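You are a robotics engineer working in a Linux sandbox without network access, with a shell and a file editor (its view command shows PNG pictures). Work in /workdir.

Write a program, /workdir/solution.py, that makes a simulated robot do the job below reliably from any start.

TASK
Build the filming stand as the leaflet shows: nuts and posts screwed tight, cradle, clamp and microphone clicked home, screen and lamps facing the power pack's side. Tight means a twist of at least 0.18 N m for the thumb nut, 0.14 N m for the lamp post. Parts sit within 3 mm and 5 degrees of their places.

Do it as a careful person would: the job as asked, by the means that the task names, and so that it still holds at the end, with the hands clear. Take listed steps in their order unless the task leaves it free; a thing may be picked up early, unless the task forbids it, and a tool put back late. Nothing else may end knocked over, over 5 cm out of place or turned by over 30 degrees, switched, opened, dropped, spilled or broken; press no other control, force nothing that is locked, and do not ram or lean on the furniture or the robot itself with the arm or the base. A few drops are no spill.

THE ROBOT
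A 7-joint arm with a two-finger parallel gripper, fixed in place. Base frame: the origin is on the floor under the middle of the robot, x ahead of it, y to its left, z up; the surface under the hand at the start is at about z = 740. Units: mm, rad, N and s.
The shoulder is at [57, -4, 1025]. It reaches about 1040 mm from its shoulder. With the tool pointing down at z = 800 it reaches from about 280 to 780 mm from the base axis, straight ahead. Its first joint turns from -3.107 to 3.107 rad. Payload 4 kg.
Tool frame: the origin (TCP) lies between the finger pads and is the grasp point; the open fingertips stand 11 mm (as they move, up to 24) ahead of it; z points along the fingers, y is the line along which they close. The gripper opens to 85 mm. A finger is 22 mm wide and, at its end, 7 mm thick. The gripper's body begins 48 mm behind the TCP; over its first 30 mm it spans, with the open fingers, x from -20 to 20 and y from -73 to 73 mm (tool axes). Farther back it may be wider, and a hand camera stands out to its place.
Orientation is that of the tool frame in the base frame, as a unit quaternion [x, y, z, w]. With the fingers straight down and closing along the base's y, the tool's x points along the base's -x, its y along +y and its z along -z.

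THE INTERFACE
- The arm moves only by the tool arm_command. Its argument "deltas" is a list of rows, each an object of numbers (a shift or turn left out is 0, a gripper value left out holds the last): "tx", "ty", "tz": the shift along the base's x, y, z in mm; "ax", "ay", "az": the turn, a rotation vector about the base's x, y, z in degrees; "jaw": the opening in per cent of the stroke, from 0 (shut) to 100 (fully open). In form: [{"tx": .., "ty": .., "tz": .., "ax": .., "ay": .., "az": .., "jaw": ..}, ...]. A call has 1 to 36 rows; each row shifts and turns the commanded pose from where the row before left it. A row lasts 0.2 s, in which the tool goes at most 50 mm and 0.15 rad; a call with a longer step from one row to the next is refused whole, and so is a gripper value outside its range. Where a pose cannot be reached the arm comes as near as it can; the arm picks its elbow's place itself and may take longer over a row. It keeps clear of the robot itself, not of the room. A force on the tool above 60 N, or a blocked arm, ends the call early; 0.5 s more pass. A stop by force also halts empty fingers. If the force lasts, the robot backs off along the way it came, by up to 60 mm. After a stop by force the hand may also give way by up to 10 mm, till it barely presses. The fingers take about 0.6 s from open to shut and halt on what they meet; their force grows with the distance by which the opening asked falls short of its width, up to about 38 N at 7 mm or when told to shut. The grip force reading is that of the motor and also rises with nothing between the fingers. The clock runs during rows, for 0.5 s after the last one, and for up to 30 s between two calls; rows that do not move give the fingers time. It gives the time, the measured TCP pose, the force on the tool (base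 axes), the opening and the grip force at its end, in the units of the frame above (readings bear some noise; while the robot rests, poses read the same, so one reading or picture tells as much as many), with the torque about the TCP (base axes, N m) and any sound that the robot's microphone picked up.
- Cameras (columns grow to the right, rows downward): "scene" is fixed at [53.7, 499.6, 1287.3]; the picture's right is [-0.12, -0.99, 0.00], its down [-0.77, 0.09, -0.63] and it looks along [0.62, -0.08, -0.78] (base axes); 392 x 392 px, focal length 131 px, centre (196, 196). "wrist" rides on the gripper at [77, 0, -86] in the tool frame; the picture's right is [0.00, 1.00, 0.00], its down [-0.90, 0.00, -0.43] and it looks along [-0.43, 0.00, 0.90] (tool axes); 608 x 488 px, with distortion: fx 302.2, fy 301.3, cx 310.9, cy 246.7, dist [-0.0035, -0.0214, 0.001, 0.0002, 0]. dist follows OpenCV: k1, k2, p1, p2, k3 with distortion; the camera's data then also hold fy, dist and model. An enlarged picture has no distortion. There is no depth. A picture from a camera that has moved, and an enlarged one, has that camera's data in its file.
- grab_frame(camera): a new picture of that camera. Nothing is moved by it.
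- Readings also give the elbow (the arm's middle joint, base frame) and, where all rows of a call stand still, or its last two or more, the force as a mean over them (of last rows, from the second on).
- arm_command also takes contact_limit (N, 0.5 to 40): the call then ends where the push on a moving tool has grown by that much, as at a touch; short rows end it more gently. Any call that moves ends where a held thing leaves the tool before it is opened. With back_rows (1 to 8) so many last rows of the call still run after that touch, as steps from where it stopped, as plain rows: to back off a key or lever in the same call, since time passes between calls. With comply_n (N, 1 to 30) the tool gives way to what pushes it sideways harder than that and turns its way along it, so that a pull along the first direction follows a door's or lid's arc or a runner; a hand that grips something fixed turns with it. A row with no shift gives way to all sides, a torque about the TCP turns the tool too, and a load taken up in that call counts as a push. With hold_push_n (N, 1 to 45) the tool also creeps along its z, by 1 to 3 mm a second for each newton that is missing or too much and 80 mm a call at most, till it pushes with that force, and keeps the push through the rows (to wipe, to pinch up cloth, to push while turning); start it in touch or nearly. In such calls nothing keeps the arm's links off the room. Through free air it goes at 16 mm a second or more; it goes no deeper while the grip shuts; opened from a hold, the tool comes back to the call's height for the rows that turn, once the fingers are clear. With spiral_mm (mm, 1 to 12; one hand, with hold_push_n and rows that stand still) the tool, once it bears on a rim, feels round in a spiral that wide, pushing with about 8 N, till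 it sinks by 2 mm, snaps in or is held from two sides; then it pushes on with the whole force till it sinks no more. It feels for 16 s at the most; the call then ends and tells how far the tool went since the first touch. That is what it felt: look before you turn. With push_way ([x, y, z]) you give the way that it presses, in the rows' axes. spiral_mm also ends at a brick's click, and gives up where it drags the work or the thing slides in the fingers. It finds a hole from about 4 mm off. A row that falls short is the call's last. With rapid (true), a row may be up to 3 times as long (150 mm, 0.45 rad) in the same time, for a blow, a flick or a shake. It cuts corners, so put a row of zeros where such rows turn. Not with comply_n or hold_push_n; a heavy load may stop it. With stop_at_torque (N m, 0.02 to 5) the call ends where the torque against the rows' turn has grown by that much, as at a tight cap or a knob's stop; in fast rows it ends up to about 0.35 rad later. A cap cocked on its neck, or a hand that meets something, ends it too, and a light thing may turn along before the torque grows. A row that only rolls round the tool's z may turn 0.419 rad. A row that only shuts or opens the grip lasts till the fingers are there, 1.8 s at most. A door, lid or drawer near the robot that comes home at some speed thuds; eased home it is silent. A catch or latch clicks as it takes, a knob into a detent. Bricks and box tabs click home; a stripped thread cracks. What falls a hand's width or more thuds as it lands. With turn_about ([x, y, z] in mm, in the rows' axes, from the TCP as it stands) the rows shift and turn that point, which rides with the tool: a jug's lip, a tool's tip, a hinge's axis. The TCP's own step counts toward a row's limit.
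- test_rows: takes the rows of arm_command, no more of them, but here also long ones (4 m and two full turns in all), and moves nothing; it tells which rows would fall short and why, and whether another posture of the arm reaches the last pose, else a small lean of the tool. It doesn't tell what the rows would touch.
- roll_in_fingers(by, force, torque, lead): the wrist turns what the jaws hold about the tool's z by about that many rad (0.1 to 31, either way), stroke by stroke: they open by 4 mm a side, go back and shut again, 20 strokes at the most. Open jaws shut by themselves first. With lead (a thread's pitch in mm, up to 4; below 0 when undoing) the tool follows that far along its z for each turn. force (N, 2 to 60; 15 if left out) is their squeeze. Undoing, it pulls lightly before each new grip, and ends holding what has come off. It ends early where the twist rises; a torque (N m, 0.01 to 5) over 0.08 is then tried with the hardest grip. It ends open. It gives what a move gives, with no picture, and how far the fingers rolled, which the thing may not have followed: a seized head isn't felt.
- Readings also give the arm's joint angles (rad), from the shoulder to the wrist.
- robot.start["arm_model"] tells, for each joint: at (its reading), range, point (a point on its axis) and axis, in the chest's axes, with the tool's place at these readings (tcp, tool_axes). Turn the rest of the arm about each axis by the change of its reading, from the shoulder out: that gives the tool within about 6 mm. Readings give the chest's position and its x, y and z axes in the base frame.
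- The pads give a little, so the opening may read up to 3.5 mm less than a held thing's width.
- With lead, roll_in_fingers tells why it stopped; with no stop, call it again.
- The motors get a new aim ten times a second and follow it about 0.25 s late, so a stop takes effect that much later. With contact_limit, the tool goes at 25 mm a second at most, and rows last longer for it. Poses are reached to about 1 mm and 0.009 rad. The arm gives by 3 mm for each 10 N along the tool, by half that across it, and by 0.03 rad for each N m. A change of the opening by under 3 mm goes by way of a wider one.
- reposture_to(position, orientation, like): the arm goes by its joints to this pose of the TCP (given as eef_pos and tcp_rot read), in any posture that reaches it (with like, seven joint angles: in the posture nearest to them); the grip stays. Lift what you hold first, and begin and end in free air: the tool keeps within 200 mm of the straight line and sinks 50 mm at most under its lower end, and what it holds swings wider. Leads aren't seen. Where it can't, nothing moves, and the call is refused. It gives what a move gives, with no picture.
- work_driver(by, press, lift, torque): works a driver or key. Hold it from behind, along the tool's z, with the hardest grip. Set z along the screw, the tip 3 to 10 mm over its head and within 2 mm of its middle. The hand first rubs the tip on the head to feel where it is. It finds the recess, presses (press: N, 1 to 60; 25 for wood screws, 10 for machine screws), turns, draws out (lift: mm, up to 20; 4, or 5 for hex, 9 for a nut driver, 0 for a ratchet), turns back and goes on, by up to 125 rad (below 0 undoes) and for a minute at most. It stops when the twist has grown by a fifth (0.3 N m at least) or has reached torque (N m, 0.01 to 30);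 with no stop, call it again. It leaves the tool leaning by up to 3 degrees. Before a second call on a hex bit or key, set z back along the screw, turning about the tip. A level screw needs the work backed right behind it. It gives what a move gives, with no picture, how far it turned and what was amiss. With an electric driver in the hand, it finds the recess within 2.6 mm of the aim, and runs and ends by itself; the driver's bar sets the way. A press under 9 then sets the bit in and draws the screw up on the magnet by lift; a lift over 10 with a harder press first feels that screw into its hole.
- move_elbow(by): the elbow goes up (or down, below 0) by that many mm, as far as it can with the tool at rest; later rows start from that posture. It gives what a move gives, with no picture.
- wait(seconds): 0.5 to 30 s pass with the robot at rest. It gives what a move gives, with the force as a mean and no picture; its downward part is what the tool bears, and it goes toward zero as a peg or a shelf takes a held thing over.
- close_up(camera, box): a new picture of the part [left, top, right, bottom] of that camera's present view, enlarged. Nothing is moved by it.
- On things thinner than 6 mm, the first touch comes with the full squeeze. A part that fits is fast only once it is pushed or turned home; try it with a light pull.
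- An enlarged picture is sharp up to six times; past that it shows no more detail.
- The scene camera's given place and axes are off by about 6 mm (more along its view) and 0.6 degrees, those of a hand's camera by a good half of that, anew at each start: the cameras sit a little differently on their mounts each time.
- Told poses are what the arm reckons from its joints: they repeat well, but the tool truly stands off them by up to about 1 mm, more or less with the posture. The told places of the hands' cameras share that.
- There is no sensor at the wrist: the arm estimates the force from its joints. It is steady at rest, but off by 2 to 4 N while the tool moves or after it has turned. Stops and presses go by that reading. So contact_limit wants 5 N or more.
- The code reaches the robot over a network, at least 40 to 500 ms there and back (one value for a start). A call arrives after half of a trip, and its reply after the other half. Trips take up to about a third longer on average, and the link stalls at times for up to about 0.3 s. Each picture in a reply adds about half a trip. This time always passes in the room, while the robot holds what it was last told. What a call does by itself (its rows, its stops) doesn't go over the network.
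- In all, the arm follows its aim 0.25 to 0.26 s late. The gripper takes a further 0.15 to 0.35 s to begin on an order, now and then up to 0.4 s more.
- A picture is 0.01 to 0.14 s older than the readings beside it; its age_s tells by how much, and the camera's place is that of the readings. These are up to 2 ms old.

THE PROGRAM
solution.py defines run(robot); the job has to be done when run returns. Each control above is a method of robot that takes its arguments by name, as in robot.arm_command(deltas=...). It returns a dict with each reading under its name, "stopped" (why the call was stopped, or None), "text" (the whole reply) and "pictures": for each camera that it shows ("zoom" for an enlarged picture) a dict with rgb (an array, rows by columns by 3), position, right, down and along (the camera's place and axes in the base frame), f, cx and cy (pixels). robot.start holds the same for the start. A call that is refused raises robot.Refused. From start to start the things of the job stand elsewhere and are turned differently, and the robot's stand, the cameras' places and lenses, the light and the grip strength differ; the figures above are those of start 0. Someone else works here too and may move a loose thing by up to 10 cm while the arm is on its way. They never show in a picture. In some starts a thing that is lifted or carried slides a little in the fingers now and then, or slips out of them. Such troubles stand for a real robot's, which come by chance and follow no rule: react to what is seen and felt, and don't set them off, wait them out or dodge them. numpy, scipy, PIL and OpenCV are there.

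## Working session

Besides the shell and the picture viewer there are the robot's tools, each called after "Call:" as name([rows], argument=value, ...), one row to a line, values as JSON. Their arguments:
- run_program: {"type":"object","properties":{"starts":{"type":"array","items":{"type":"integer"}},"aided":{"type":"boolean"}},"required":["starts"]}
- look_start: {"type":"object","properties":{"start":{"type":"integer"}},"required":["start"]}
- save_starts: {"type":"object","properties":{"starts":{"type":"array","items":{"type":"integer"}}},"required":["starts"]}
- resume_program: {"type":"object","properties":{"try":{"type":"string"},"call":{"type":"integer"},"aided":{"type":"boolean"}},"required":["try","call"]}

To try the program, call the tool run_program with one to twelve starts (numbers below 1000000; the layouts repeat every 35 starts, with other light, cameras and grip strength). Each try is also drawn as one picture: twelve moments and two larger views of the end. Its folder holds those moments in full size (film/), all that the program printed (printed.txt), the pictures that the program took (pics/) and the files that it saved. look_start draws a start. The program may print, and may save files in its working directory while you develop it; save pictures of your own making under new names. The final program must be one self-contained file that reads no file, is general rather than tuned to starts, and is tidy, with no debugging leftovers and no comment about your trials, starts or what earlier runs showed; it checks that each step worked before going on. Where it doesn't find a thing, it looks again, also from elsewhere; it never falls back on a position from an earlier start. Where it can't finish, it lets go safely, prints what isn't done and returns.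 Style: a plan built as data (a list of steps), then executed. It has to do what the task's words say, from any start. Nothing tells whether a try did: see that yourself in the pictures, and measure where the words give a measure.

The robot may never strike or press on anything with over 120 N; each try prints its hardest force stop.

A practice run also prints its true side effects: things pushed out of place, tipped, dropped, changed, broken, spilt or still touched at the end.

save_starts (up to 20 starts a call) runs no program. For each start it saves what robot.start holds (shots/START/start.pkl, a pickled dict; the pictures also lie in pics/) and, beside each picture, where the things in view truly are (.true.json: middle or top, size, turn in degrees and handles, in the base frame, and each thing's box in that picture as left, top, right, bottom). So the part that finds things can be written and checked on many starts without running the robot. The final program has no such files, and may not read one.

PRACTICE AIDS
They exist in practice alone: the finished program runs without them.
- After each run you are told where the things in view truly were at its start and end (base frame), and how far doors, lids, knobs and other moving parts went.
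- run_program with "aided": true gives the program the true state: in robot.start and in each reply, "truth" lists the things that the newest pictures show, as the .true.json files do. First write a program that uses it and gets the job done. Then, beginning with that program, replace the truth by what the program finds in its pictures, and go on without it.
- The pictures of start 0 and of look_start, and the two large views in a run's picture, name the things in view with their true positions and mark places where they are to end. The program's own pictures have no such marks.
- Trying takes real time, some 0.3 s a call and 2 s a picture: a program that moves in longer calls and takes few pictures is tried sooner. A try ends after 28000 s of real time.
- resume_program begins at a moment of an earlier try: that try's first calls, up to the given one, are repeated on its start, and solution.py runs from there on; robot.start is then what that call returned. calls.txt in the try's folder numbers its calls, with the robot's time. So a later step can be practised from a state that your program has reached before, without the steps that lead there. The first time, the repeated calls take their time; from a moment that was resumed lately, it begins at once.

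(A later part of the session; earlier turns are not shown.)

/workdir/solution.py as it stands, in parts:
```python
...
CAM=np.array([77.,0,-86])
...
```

```bash
cd /workdir/runs/006_start0 && cat printed.txt | head -50
```

```text
[617.8  98.3 878. ] [618.1, 97.7, 878.3] None [-0.281, 0.977, -1.005, 1.271, 0.812, 1.311, 2.606] [-0.12  0.1  -0.07]
[465.5  98.6 872.9] [464.7, 97.9, 872.8] None [0.049, 0.38, -0.459, 2.25, 1.206, 0.449, 1.426] [-0.09 -0.16 -0.18]
[528.6 161.6 872.9] [528.7, 161.3, 871.9] None [0.396, 0.756, -0.311, 1.471, 0.639, 1.239, 0.789] [-0.17 -0.06 -0.04]
[534.   77.3 878. ] [534.0, 77.9, 877.5] None [-0.363, 0.761, -0.887, 1.623, 0.651, 1.072, 2.592] [ 0.36 -0.2  -0.15]
[381.7  79.6 872.9] [382.1, 80.3, 872.3] None [0.094, 0.237, -0.461, 2.482, 1.33, 0.394, 1.182] [ 0.29 -0.08 -0.07]
[445.6 141.7 872.9] [445.6, 141.8, 872.6] None [0.393, 0.625, -0.368, 1.758, 0.644, 1.147, 0.627] [-0.16  0.06 -0.25]
[485.7 130.4 861. ] [486.8, 129.8, 860.8] None [-0.29, 0.759, -0.946, 1.759, 0.719, 1.011, 2.505] [0.  0.  0.1]
[334.4 112.2 855.9] [349.5, 113.6, 855.8] None [0.042, 0.3, -0.674, 2.525, 1.442, 0.44, 1.094] [-0.3   2.64  1.59]
[389.4 182.4 855.9] [404.8, 184.2, 856.0] None [0.398, 0.637, -0.543, 1.859, 0.738, 1.1, 0.538] [2.11 1.01 1.61]
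[528.1 195.5 871. ] [543.6, 196.9, 871.5] None [-0.134, 0.956, -1.058, 1.41, 0.812, 1.297, 2.587] [-0.52  2.59  1.95]
[379.4 162.6 865.9] [394.5, 163.9, 867.2] None [0.19, 0.335, -0.536, 2.347, 1.197, 0.424, 1.452] [-0.68  2.25  1.9 ]
[427.2 237.8 865.9] [442.5, 239.6, 866.0] None [0.56, 0.681, -0.384, 1.653, 0.653, 1.147, 0.742] [1.85 1.41 1.74]
[442.  244.2 882. ] [456.9, 246.3, 882.9] None [-0.014, 0.799, -0.986, 1.614, 0.691, 1.162, 2.594] [-0.97  2.11  1.69]
[301.1 186.3 876.9] [316.1, 188.0, 877.4] None [0.435, 0.187, -0.469, 2.487, 1.124, 0.356, 1.456] [-0.58  2.04  1.42]
[335.4 268.6 876.9] [349.7, 270.6, 877.2] None [0.775, 0.565, -0.361, 1.827, 0.613, 1.082, 0.684] [1.83 1.42 1.51]
[771.  166.5 889. ] [749.1, 177.1, 887.5] None [0.253, 1.342, -0.949, 0.028, 0.956, 1.794, 3.026] [-0.74  0.38 -4.06]
[618.8 158.3 883.9] [597.4, 169.1, 881.7] None [0.045, 0.648, -0.585, 1.752, 1.002, 0.71, 1.723] [ 1.04  0.47 -4.07]
[678.4 224.7 883.9] [656.9, 235.2, 882.7] None [0.475, 1.094, -0.3, 0.684, 0.648, 1.595, 1.026] [ 0.58 -0.71 -4.23]
[734.9  27.1 866. ] [712.5, 36.7, 865.0] None [-0.166, 1.093, -0.724, 0.81, 0.649, 1.422, 2.758] [-0.93  0.67 -4.58]
[584.   47.6 860.9] [562.2, 57.3, 859.6] None [0.134, 0.518, -0.166, 1.983, 0.874, 0.424, 1.719] [ 1.21 -0.01 -4.22]
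[654.9 101.7 860.9] [633.3, 112.1, 860.1] None [0.403, 0.927, 0.016, 1.087, 0.396, 1.314, 0.997] [ 0.51 -1.29 -4.41]
[304.1 342.4 865. ] [281.7, 353.3, 863.7] None [0.478, 0.649, -0.819, 1.845, 0.602, 0.932, 2.435] [-1.17 -0.47 -4.14]
[194.7 236.3 859.9] [190.0, 262.5, 859.0] None [1.1, 0.216, -0.323, 2.525, 1.133, 0.367, 1.243] [-2.5   3.71 -1.38]
[196.  325.5 859.9] [190.5, 351.8, 858.9] None [1.283, 0.555, -0.258, 1.888, 0.522, 0.995, 0.621] [ 2.59  3.35 -1.52]
[486.5 397.3 874. ] [480.5, 423.6, 873.2] None [0.456, 1.042, -0.887, 1.023, 0.726, 1.436, 2.67] [-3.19  2.81 -1.4 ]
[358.3 314.9 868.9] [352.5, 340.9, 868.5] None [0.691, 0.452, -0.414, 2.082, 0.902, 0.515, 1.703] [-1.43  3.84 -1.17]
[377.2 402.1 868.9] [371.5, 427.8, 868.0] None [1.025, 0.794, -0.197, 1.342, 0.494, 1.227, 0.897] [ 3.3   2.79 -1.49]
[580.3 487.5 873. ] [553.9, 504.6, 871.1] None [0.803, 1.358, -0.555, 0.024, 0.579, 1.803, 2.906] [ -2.81   0.25 -10.08]
[452.4 404.7 867.9] [426.3, 421.9, 865.1] None [0.85, 0.613, -0.201, 1.749, 0.686, 0.579, 1.822] [ 1.53  3.19 -9.78]
[471.  491.9 867.9] [444.5, 509.0, 867.1] None [1.107, 1.082, 0.04, 0.71, 0.326, 1.518, 1.011] [ 3.1  -0.29 -9.91]
[290.5 520.2 861. ] [264.3, 537.3, 858.8] None [0.96, 0.894, -0.552, 1.21, 0.478, 1.208, 2.585] [ -2.78  -0.98 -10.13]
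[204.8 394.3 855.9] [178.8, 411.2, 854.3] None [1.641, 0.421, 0.204, 2.19, 0.674, 0.3, 1.669] [  0.51   3.14 -10.  ]
[188.1 481.8 855.9] [161.7, 498.9, 854.2] None [1.723, 0.799, 0.264, 1.396, 0.188, 1.148, 0.918] [  3.13   0.62 -10.2 ]
[193.3 555.8 879. ] [167.0, 573.2, 877.1] None [1.232, 0.85, -0.347, 1.157, 0.298, 1.223, 2.712] [ -2.36  -1.27 -10.14]
[131.8 416.4 873.9] [105.2, 433.6, 872.6] None [1.641, 0.386, -0.01, 2.14, 0.73, 0.408, 1.644] [-0.15  3.5  -9.88]
[ 99.5 499.5 873.9] [72.8, 516.5, 871.8] None [1.744, 0.782, -0.005, 1.344, 0.37, 1.237, 0.806] [  2.89   1.61 -10.11]
[305.8 617.4 885. ] [279.0, 633.9, 883.2] None [1.134, 1.11, -0.463, 0.59, 0.431, 1.534, 2.772] [-2.48 -0.84 -9.74]
[225.  488.2 879.9] [198.7, 505.3, 877.1] None [1.419, 0.52, -0.037, 1.861, 0.564, 0.511, 1.887] [ 0.21  3.37 -9.9 ]
[204.9 575.  879.9] [179.0, 592.6, 877.1] None [1.637, 0.972, 0.222, 0.929, 0.187, 1.407, 1.031] [  3.28   1.03 -10.09]
[310.7 716.6 888. ] [255.0, 693.4, 883.3] None [1.349, 1.333, -0.094, 0.028, 0.225, 1.77, 2.416] [  1.24  -7.41 -36.05]
[235.6 584.  882.9] [179.6, 560.6, 878.4] None [1.801, 0.644, 0.372, 1.689, 0.29, 0.565, 1.613] [  8.57   4.94 -35.26]
[211.7 669.9 882.9] [155.7, 643.7, 879.1] None [1.611, 1.37, 0.508, 0.04, -0.079, 1.99, 0.707] [  7.57  -6.41 -33.7 ]
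[210.7 789.6 869. ] [155.8, 711.5, 870.2] None [1.571, 1.356, 0.569, 0.033, -0.264, 1.777, 1.698] [  9.66 -15.62 -75.49]
[156.  647.4 863.9] [101.9, 569.8, 863.8] None [2.264, 0.866, 0.862, 1.595, -0.161, 0.705, 1.215] [ 20.82  10.41 -73.9 ]
[119.7 728.9 863.9] [72.9, 634.1, 864.0] None [1.813, 1.365, 0.925, 0.187, -0.433, 1.958, 0.262] [ 18.6  -13.28 -59.64]
```

```bash
cd /workdir && cat > dev/mont.py <<'E'
import sys,cv2,numpy as np,glob
def mont(files,out,cols=3,gain=1.5,scale=1.0,flip=True):
    ims=[]
    for f in files:
        im=cv2.imread(f) if isinstance(f,str) else f
        if flip: im=im[::-1,::-1]
        c=np.zeros((488,608,3),np.uint8); s=min(608/im.shape[1],488/im.shape[0],1); im=cv2.resize(im,None,fx=s,fy=s,interpolation=cv2.INTER_AREA)[:488,:608]
        c[:im.shape[0],:im.shape[1]]=np.clip(255*(im/255.)**(1/gain),0,255)
        c=cv2.resize(c,None,fx=scale,fy=scale,interpolation=cv2.INTER_AREA)
        if isinstance(f,str): cv2.putText(c,'/'.join(f.replace('runs/','').replace('pics/','').split('/')[-2:])[-44:-4],(4,14),0,0.45,(0,255,255),1)
        ims.append(c)
    while len(ims)%cols: ims.append(ims[0]*0)
    cv2.imwrite(out,np.vstack([np.hstack(ims[i:i+cols]) for i in range(0,len(ims),cols)]))
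if __name__=='__main__':
    mont(sys.argv[3:],'/workdir/pics/m.png',int(sys.argv[1]),scale=float(sys.argv[2]))
E
python3 dev/mont.py 3 1 runs/006_start0/{lamp,lampb,filter}_?_zoom.png
```

```text
(no output)
```

View /workdir/pics/m.png

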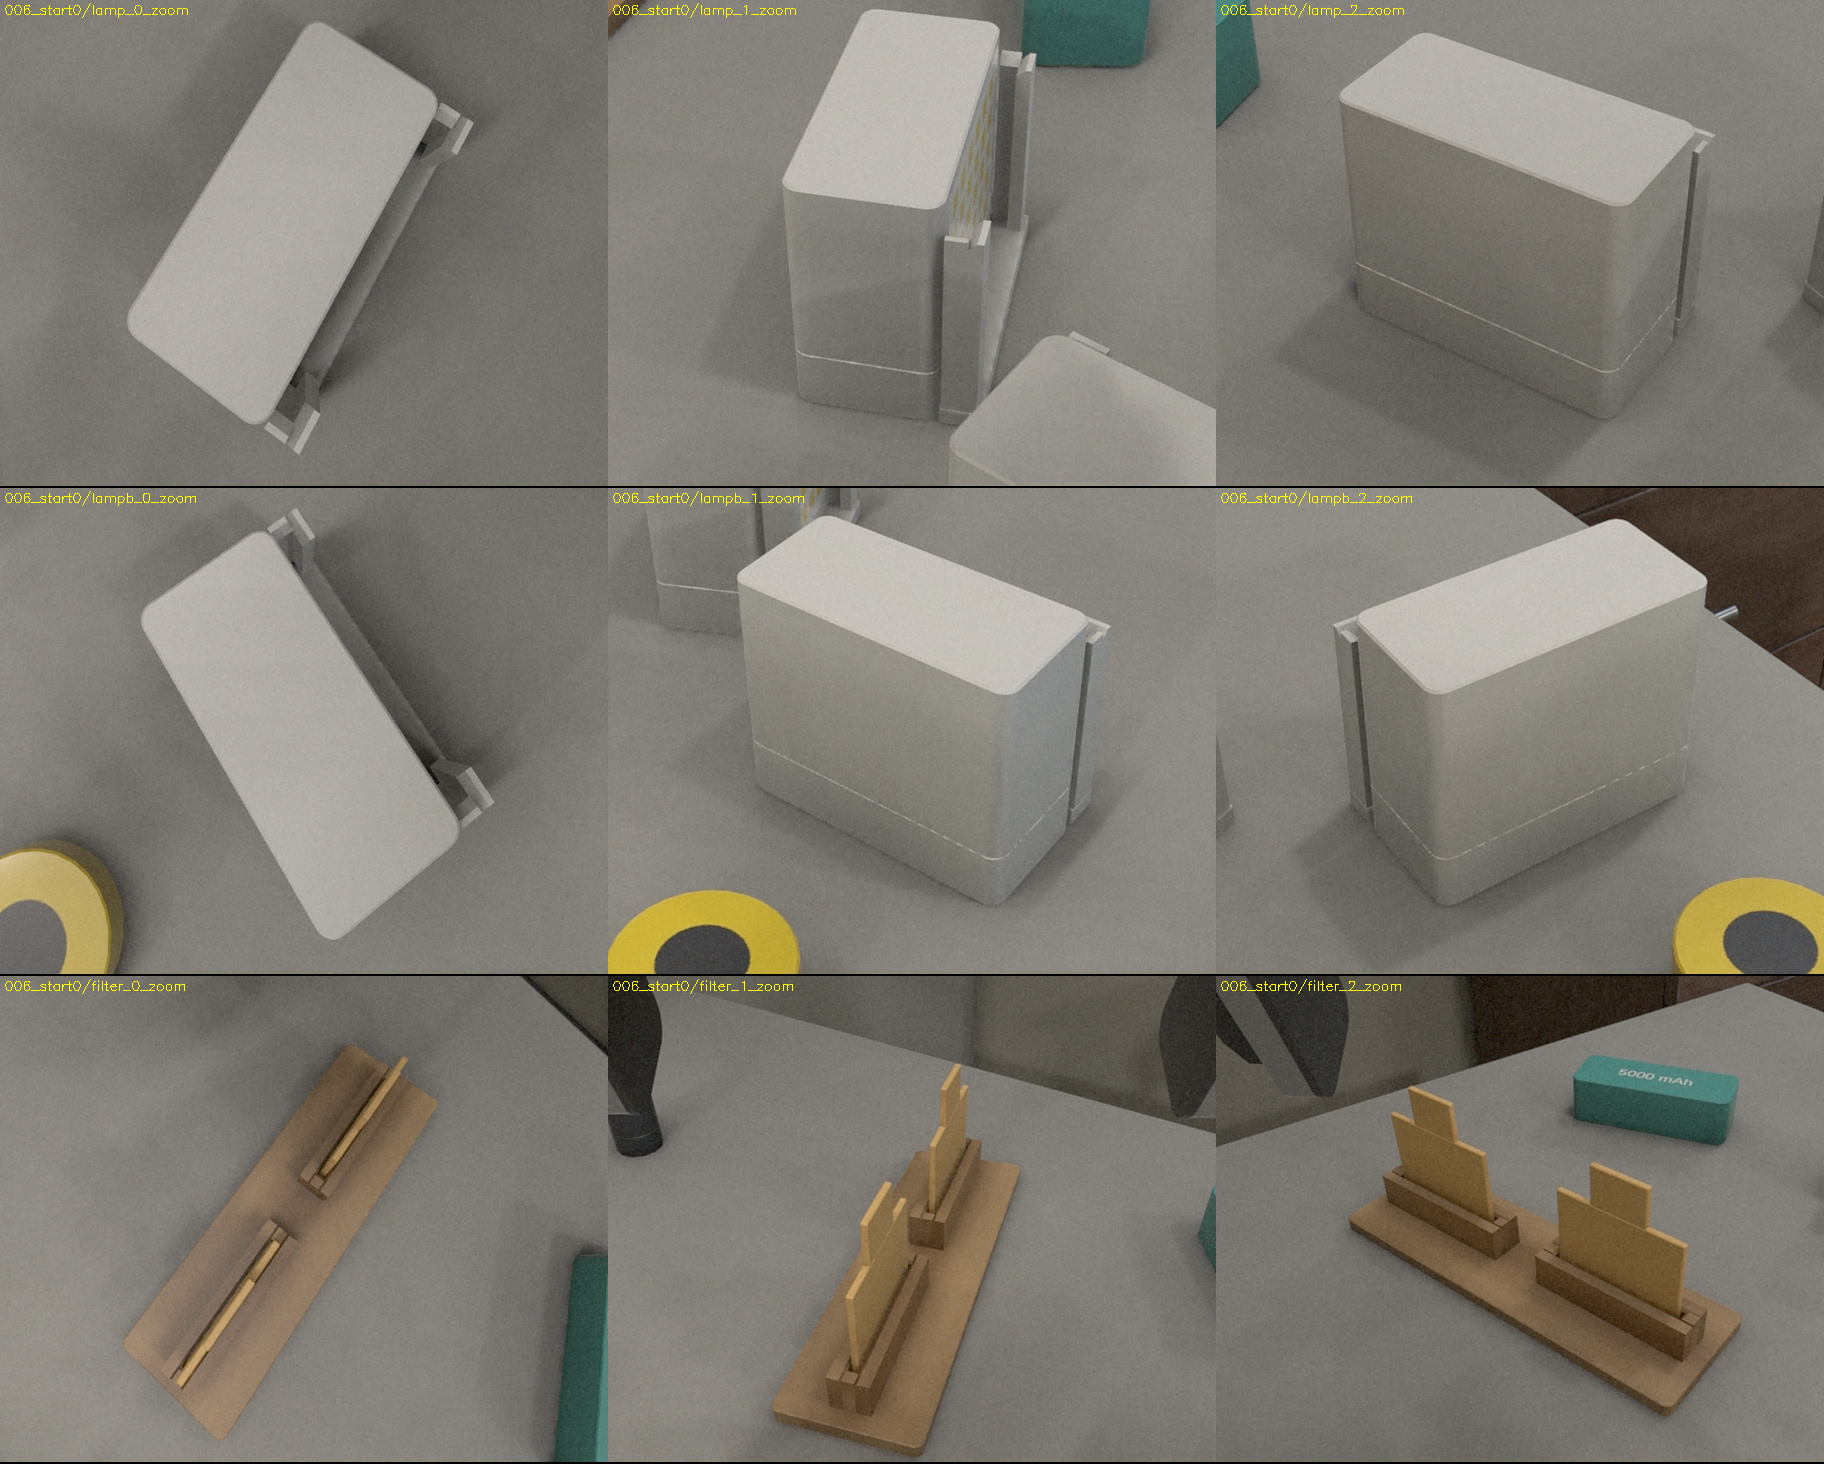

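```bash
cd /workdir && python3 dev/mont.py 3 1 runs/006_start0/{cradle,phone,clamp}_?_zoom.png; cp pics/m.png pics/m1.png;  python3 dev/mont.py 4 0.75 runs/006_start0/{post,nut,mic,spacer,foot,bar}_{0,2}_zoom.png
```

```text
(no output)
```

View /workdir/pics/m1.png

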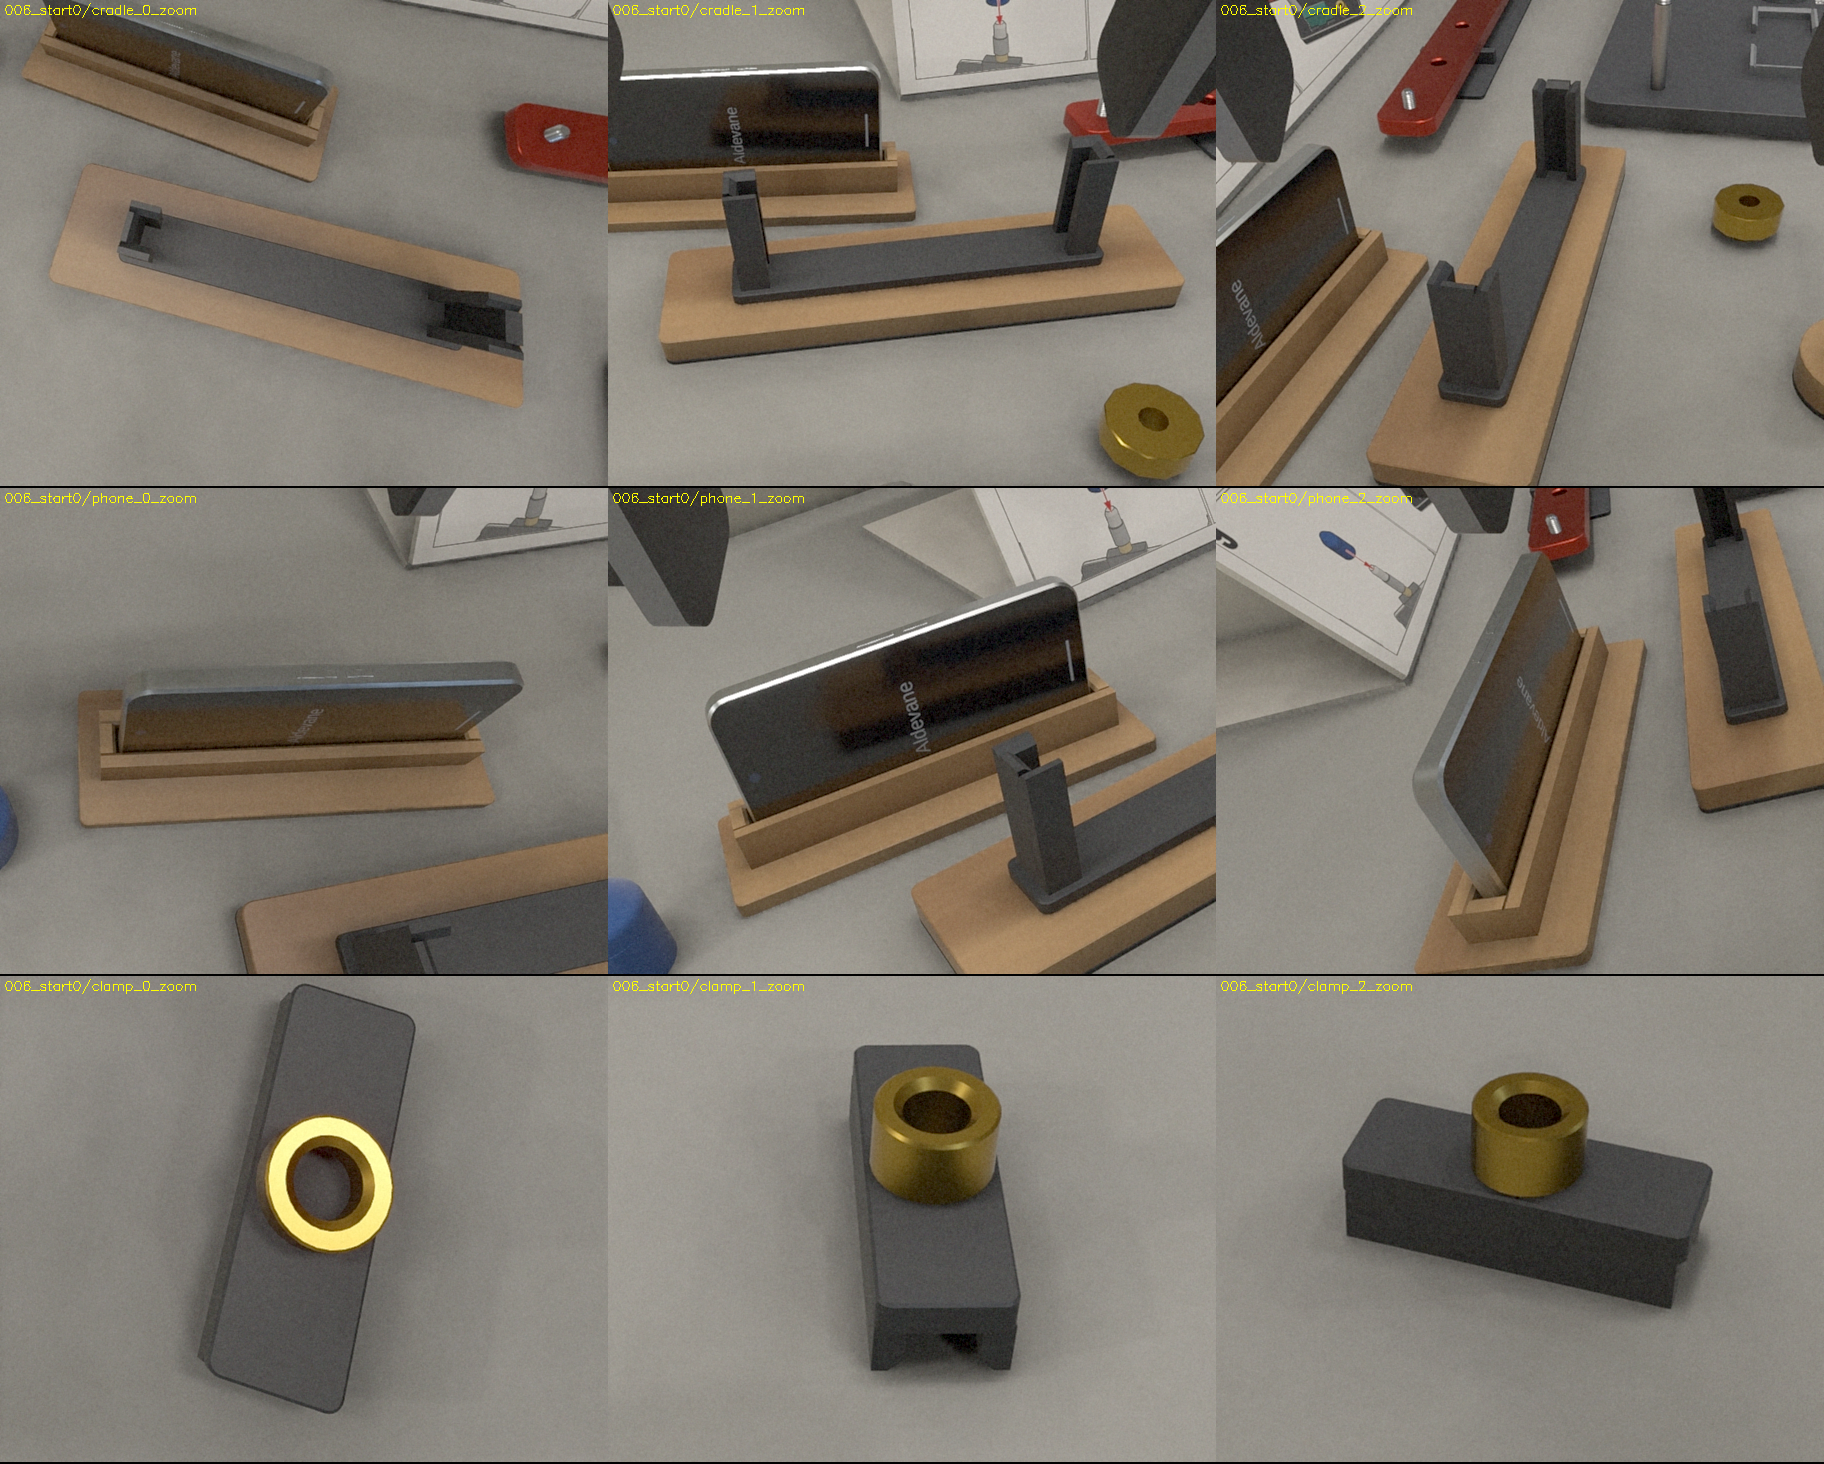

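View /workdir/pics/m.png

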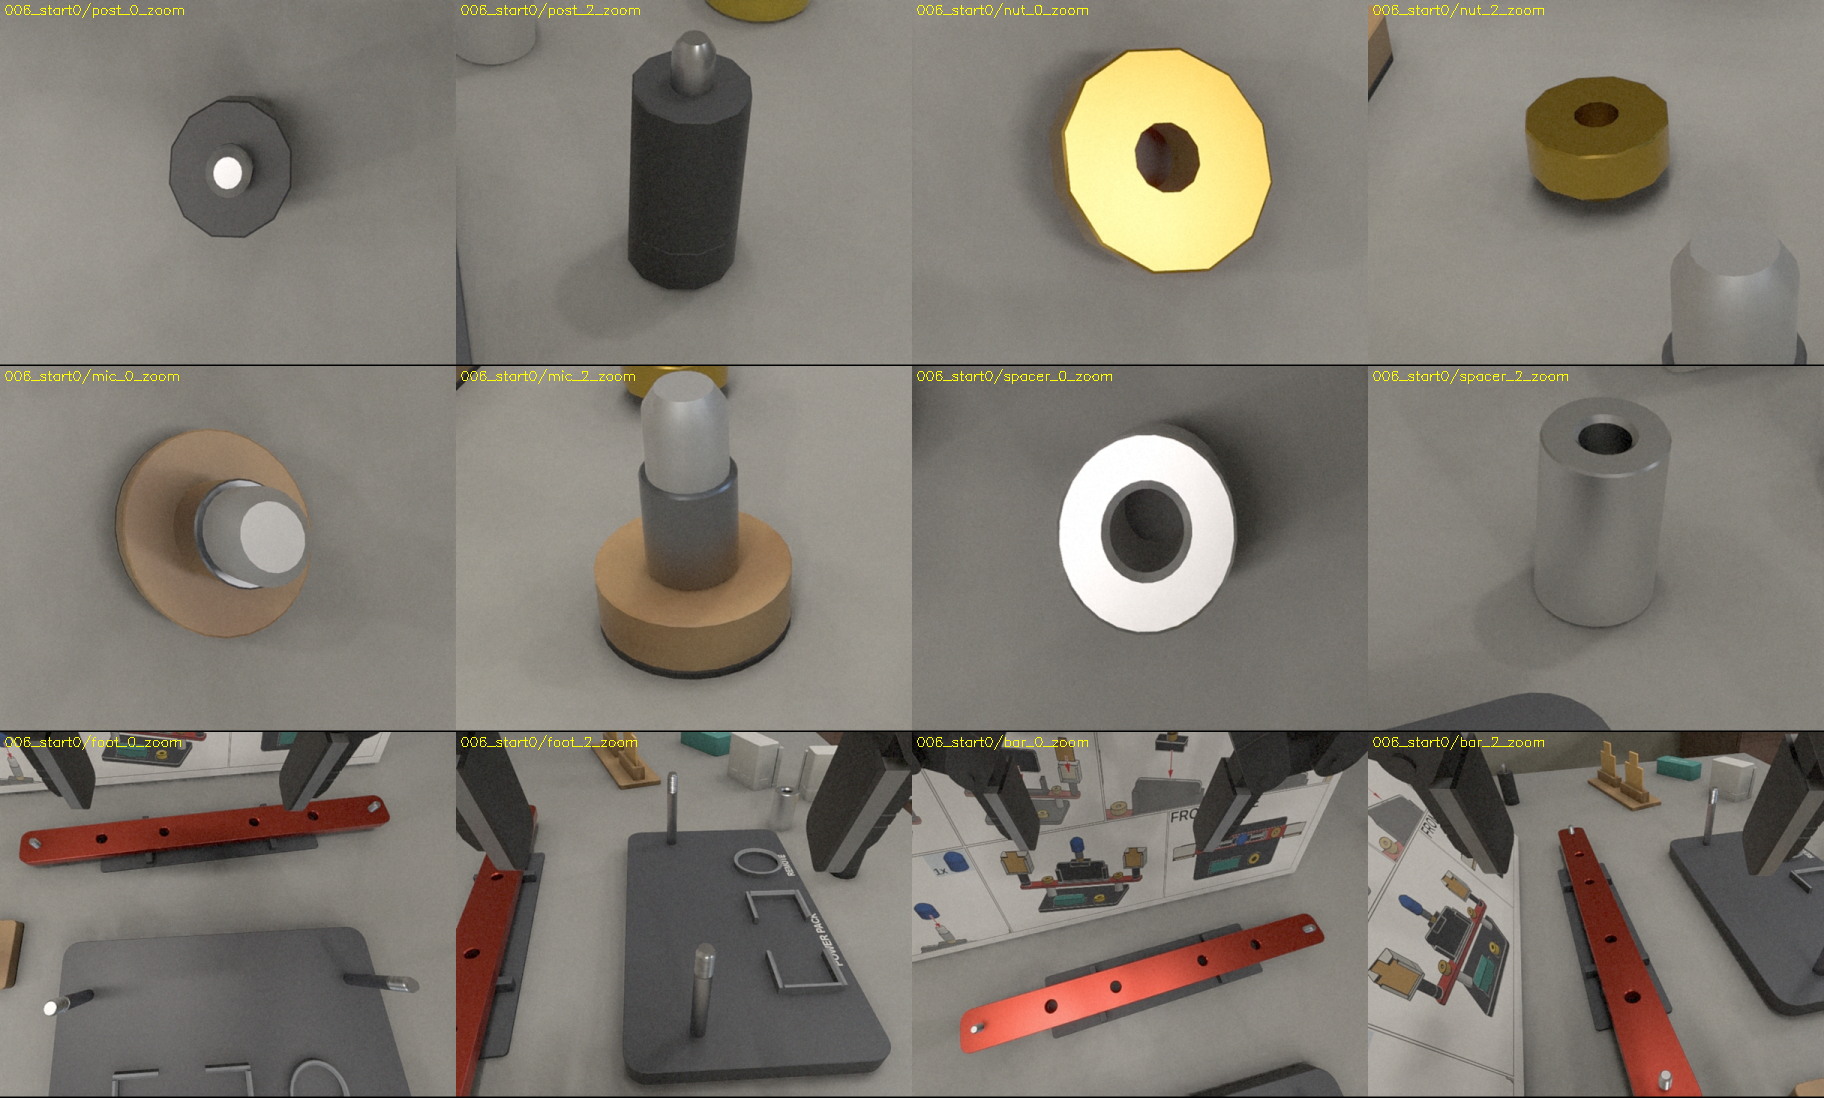

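```bash
cd /workdir && python3 -c "import matplotlib; print(matplotlib.__version__)"; pip list 2>/dev/null | head -30; which gcc cc g++; cat > dev/spread.py <<'E'
import json,pickle,sys,numpy as np,cv2,collections
D=collections.defaultdict(list)
for s in range(35):
    t=json.load(open(f'shots/{s}/pics/000_scene.true.json'))['things']
    for x in t: D[x['name']].append((s,*x['centre'],x['yaw'],x['tilt'],*x['size'],*x['foot_top_z']))
im=np.full((1200,1200,3),255,np.uint8)
rng=np.random.default_rng(1)
for k,(n,v) in enumerate(D.items()):
    v=np.array(v); r=np.hypot(v[:,1]-57,v[:,2])
    print(n,len(v),'r',r.min().round(),r.max().round(),'n>730',(r>730).sum(),'z',set(v[:,3].tolist()),'tilt',set(v[:,5].tolist()),'size',set(map(tuple,v[:,6:9].tolist())),'yaw',v[:,4].min(),v[:,4].max())
    col=tuple(int(c) for c in rng.integers(0,220,3))
    cv2.putText(im,n,(1000,20+20*k),0,0.5,col,2)
    for a in v: cv2.putText(im,n.split()[-1][:2],(int(1000-a[2]),int(1000-a[1])),0,0.45,col,1)
cv2.circle(im,(1000,943),730,(0,0,0));cv2.circle(im,(1000,943),5,(0,0,0))
cv2.imwrite('pics/m.png',im)
for n in ['phone cradle','filming phone','stand foot','microphone','cross bar']: print(n,[(a[0],a[3],a[4]) for a in D[n]])
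E
python3 dev/spread.py
```

```text
cross bar 35 r 545.0 725.0 n>730 0 z {759.0} tilt {0.0} size {(326.0, 30.0, 17.0)} yaw -95.0 -37.0
spacer tube 59 r 239.0 851.0 n>730 3 z {757.0} tilt {0.0} size {(22.0, 22.0, 35.0)} yaw -176.0 175.0
video lamp 70 r 247.0 829.0 n>730 9 z {764.0} tilt {0.0} size {(56.0, 34.0, 48.0)} yaw -180.0 177.0
warm filter 61 r 455.0 845.0 n>730 18 z {775.0} tilt {0.0} size {(50.0, 2.0, 58.0)} yaw -115.0 -13.0
filming phone 35 r 611.0 826.0 n>730 17 z {774.0} tilt {0.0} size {(122.0, 8.0, 57.0)} yaw -109.0 -13.0
foam windscreen 30 r 351.0 727.0 n>730 0 z {755.0} tilt {0.0} size {(30.0, 30.0, 31.0)} yaw -176.0 175.0
power pack 35 r 248.0 848.0 n>730 2 z {752.0} tilt {0.0} size {(80.0, 30.0, 24.0)} yaw -146.0 178.0
shutter remote 32 r 298.0 873.0 n>730 4 z {747.0} tilt {0.0} size {(30.0, 30.0, 15.0)} yaw -178.0 180.0
thumb nut 60 r 287.0 788.0 n>730 1 z {747.0} tilt {0.0} size {(28.0, 28.0, 15.0)} yaw -176.0 165.0
lamp post 69 r 292.0 808.0 n>730 6 z {768.0} tilt {0.0} size {(23.0, 23.0, 56.0)} yaw -171.0 177.0
phone cradle 35 r 514.0 736.0 n>730 1 z {778.0, 771.0} tilt {0.0} size {(138.0, 22.0, 52.0)} yaw -107.0 138.0
top clamp 14 r 365.0 842.0 n>730 2 z {751.0} tilt {0.0} size {(50.0, 17.0, 23.0)} yaw -161.0 174.0
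stand foot 5 r 506.0 547.0 n>730 0 z {776.0} tilt {0.0} size {(230.0, 130.0, 71.0)} yaw -90.0 -45.0
bar rest 2 r 605.0 653.0 n>730 0 z {745.0} tilt {0.0} size {(50.0, 200.0, 11.0)} yaw 2.0 46.0
filter block 4 r 548.0 752.0 n>730 1 z {750.0} tilt {0.0} size {(160.0, 50.0, 20.0)} yaw -101.0 -48.0
microphone 7 r 309.0 604.0 n>730 0 z {769.0} tilt {0.0} size {(19.0, 19.0, 49.0)} yaw -121.0 -24.0
microphone block 1 r 486.0 486.0 n>730 0 z {747.0} tilt {0.0} size {(40.0, 40.0, 14.0)} yaw -68.0 -68.0
leaflet 1 r 816.0 816.0 n>730 1 z {873.0} tilt {0.0} size {(420.0, 193.0, 265.0)} yaw -96.0 -96.0
phone cradle [(0, 771.0, -45.0), (1, 778.0, 138.0), (2, 771.0, -42.0), (3, 771.0, -41.0), (4, 771.0, -45.0), (5, 771.0, -45.0), (6, 771.0, -83.0), (7, 771.0, -43.0), (8, 778.0, 134.0), (9, 771.0, -45.0), (10, 771.0, -39.0), (11, 771.0, -88.0), (12, 771.0, -45.0), (13, 771.0, -46.0), (14, 771.0, -47.0), (15, 771.0, -46.0), (16, 771.0, -52.0), (17, 771.0, -50.0), (18, 778.0, 101.0), (19, 771.0, -85.0), (20, 771.0, -90.0), (21, 771.0, -98.0), (22, 771.0, -48.0), (23, 771.0, -88.0), (24, 778.0, 134.0), (25, 771.0, -48.0), (26, 771.0, -94.0), (27, 771.0, -34.0), (28, 771.0, -87.0), (29, 771.0, -90.0), (30, 771.0, -100.0), (31, 771.0, -107.0), (32, 771.0, -46.0), (33, 771.0, -45.0), (34, 771.0, -46.0)]
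filming phone [(0, 774.0, -51.0), (1, 774.0, -59.0), (2, 774.0, -37.0), (3, 774.0, -43.0), (4, 774.0, -13.0), (5, 774.0, -33.0), (6, 774.0, -90.0), (7, 774.0, -50.0), (8, 774.0, -44.0), (9, 774.0, -50.0), (10, 774.0, -34.0), (11, 774.0, -90.0), (12, 774.0, -48.0), (13, 774.0, -39.0), (14, 774.0, -45.0), (15, 774.0, -53.0), (16, 774.0, -67.0), (17, 774.0, -44.0), (18, 774.0, -64.0), (19, 774.0, -94.0), (20, 774.0, -65.0), (21, 774.0, -82.0), (22, 774.0, -41.0), (23, 774.0, -84.0), (24, 774.0, -48.0), (25, 774.0, -45.0), (26, 774.0, -90.0), (27, 774.0, -69.0), (28, 774.0, -108.0), (29, 774.0, -94.0), (30, 774.0, -109.0), (31, 774.0, -90.0), (32, 774.0, -46.0), (33, 774.0, -36.0), (34, 774.0, -45.0)]
stand foot [(2, 776.0, -45.0), (9, 776.0, -45.0), (14, 776.0, -45.0), (16, 776.0, -45.0), (21, 776.0, -90.0)]
microphone [(3, 769.0, -24.0), (6, 769.0, -96.0), (9, 769.0, -68.0), (11, 769.0, -77.0), (17, 769.0, -37.0), (18, 769.0, -121.0), (31, 769.0, -119.0)]
cross bar [(0, 759.0, -41.0), (1, 759.0, -42.0), (2, 759.0, -44.0), (3, 759.0, -41.0), (4, 759.0, -37.0), (5, 759.0, -45.0), (6, 759.0, -86.0), (7, 759.0, -45.0), (8, 759.0, -47.0), (9, 759.0, -43.0), (10, 759.0, -45.0), (11, 759.0, -91.0), (12, 759.0, -39.0), (13, 759.0, -52.0), (14, 759.0, -43.0), (15, 759.0, -49.0), (16, 759.0, -48.0), (17, 759.0, -46.0), (18, 759.0, -91.0), (19, 759.0, -95.0), (20, 759.0, -89.0), (21, 759.0, -88.0), (22, 759.0, -45.0), (23, 759.0, -90.0), (24, 759.0, -42.0), (25, 759.0, -50.0), (26, 759.0, -95.0), (27, 759.0, -46.0), (28, 759.0, -91.0), (29, 759.0, -79.0), (30, 759.0, -91.0), (31, 759.0, -91.0), (32, 759.0, -40.0), (33, 759.0, -58.0), (34, 759.0, -45.0)]Traceback (most recent call last):
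  File "<string>", line 1, in <module>
    import matplotlib; print(matplotlib.__version__)
    ^^^^^^^^^^^^^^^^^
ModuleNotFoundError: No module named 'matplotlib'
which: no gcc in (/usr/local/sbin:/usr/local/bin:/usr/sbin:/usr/bin:/sbin:/bin)
which: no cc in (/usr/local/sbin:/usr/local/bin:/usr/sbin:/usr/bin:/sbin:/bin)
which: no g++ in (/usr/local/sbin:/usr/local/bin:/usr/sbin:/usr/bin:/sbin:/bin)
```

View /workdir/pics/m.png

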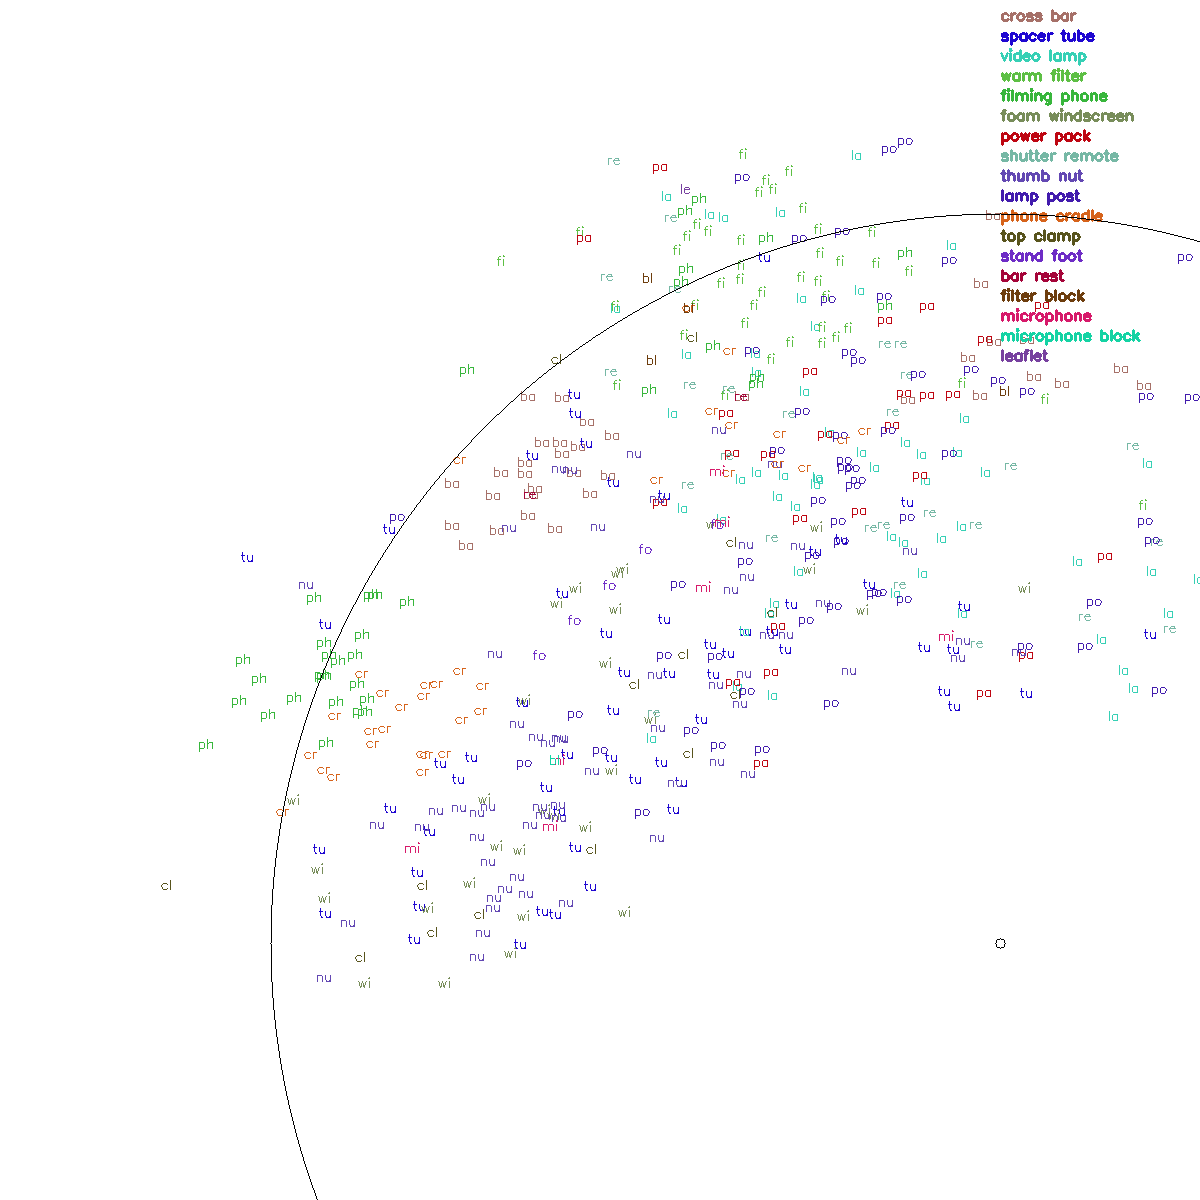

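```bash
cd /workdir && cat > dev/base2.py <<'E'
import numpy as np, cv2, json, pickle
from scipy.spatial.transform import Rotation as Rot
SH=np.array([60.,0,1025]); CAM=np.array([77.,0,-86])
def down(yaw, pitch=0, side=0):
    return Rot.from_euler('ZYX',[yaw,-pitch,side],degrees=True)*Rot.from_quat([0,1,0,0])
def azim(p): return np.degrees(np.arctan2(p[1]-SH[1],p[0]-SH[0]))
def split(p,R):
    z=R.apply([0,0,1]); ax=np.cross([0,0,-1],z); s=np.linalg.norm(ax)
    tilt=ax/max(s,1e-9)*np.arctan2(s,-z[2]); h=(Rot.from_rotvec(-tilt)*R).apply([-1,0,0])
    a=azim(p); yaw=(np.degrees(np.arctan2(h[1],h[0]))-a+280)%360-280+a
    return np.r_[a,np.hypot(*(p-SH)[:2]),p[2],yaw,Rot.from_euler('z',-a,degrees=True).apply(tilt)[:2]]
def join(v):
    Z=Rot.from_euler('z',v[0],degrees=True)
    return Z.apply([v[1],0,v[2]])+[SH[0],0,0], Rot.from_rotvec(Z.apply([v[4],v[5],0]))*down(v[3])
class Arm:
    def __init__(s,robot):
        s.r=robot; s.last=robot.start; s.n=0
    @property
    def p(s): return np.array(s.last['eef_pos'])
    @property
    def R(s): return Rot.from_quat(s.last['tcp_rot'])
    def go(s,p=None,R=None,jaw=None,step=45,astep=8,still=0,**kw):
        p=s.p if p is None else np.array(p,float); R=s.R if R is None else R
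        a,b=split(s.p,s.R),split(p,R)
        for n in range(1,200):
            P=[join(a+(b-a)*i/n) for i in range(n+1)]
            D=np.array([np.r_[q[0]-o[0],(q[1]*o[1].inv()).as_rotvec(degrees=True)] for o,q in zip(P,P[1:])])
            if np.linalg.norm(D[:,:3],axis=1).max()<step and np.linalg.norm(D[:,3:],axis=1).max()<astep: break
        rows=[dict(zip(['tx','ty','tz','ax','ay','az'],map(float,d))) for d in D]
        if jaw is not None: rows[0]['jaw']=jaw
        rows=rows+[{'tx':0}]*still
        for i in range(0,len(rows),36):
            s.last=s.r.arm_command(deltas=rows[i:i+36],**kw)
        print('go',np.round(p,1),'err',np.round(s.p-p,2),np.round((s.R*R.inv()).as_rotvec(degrees=True),2),s.last['stopped'],s.last['joint angles'],s.last['force'],s.last['time'])
        return s.last
    def shot(s,name,box=None,cam='wrist'):
        rep=s.r.grab_frame(camera=cam) if box is None else s.r.close_up(camera=cam,box=box)
        c=list(rep['pictures'].values())[0]
        cv2.imwrite(f'{name}.png',c['rgb'][...,::-1])
        pickle.dump(dict(cam={k:v for k,v in c.items() if k!='rgb'},last={k:v for k,v in s.last.items() if k not in('pictures','truth')},truth=rep.get('truth')),open(name+'.pkl','wb'))
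    def zoom(a,name,P,size):
        R=a.R; d=R.inv().apply(np.array(P,float)-a.p)-CAM
        z=d@[-.4307,0,.9025]; u=310.9+302*d[1]/z; v=246.7+302*(d@[-.9025,0,-.4307])/z
        w=min(304,max(51,size/2*302/z)); h=w*0.8
        u=np.clip(u,w,608-w); v=np.clip(v,h,488-h)
        a.shot(name,[int(u-w),int(v-h),int(u+w),int(v+h)])
    def view(a,P,yaw,pitch,ang,dist,**kw):
        R=down(yaw,pitch); d=Rot.from_euler('z',yaw,degrees=True).apply([np.sin(np.radians(ang)),0,-np.cos(np.radians(ang))])
        return a.go(np.array(P)-dist*d-R.apply(CAM),R,**kw)
E
cat dev/base2.py > solution.py; cat >> solution.py <<'E'
def run(robot):
    a=Arm(robot)
    bar=[t for t in robot.start['truth'] if t['name']=='cross bar'][0]
    h=45 if bar['yaw']>-68 else 0
    F=np.array(bar['centre'])-122*np.array([np.cos(np.radians(h)),np.sin(np.radians(h)),0]); F[2]=752
    az=azim(F)
    a.shot('scene_corner',[0,0,20,20],'scene')
    for i,(da,r) in enumerate([(-51,410),(-17,410),(17,410),(51,410),(45,620),(22,620),(-22,620),(-45,620)]):
        a.go(*join([az+da,r,1030,az+da,0,0]),jaw=100)
        a.shot(f's{i}',[105,0,517,330])
    for i,(dy,pitch,ang) in enumerate([(0,0,12),(-90,0,12),(-180,0,12)]):
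        a.view(F,h+dy,pitch,ang,270)
        a.zoom(f'c{i}',F,320)
    a.shot('f0')
    p,R=a.p+[10,10,-10],down(h-180)
    for i in range(3): a.go(p,R)
    print(a.last['text'])
E
```

```text
(no output)
```

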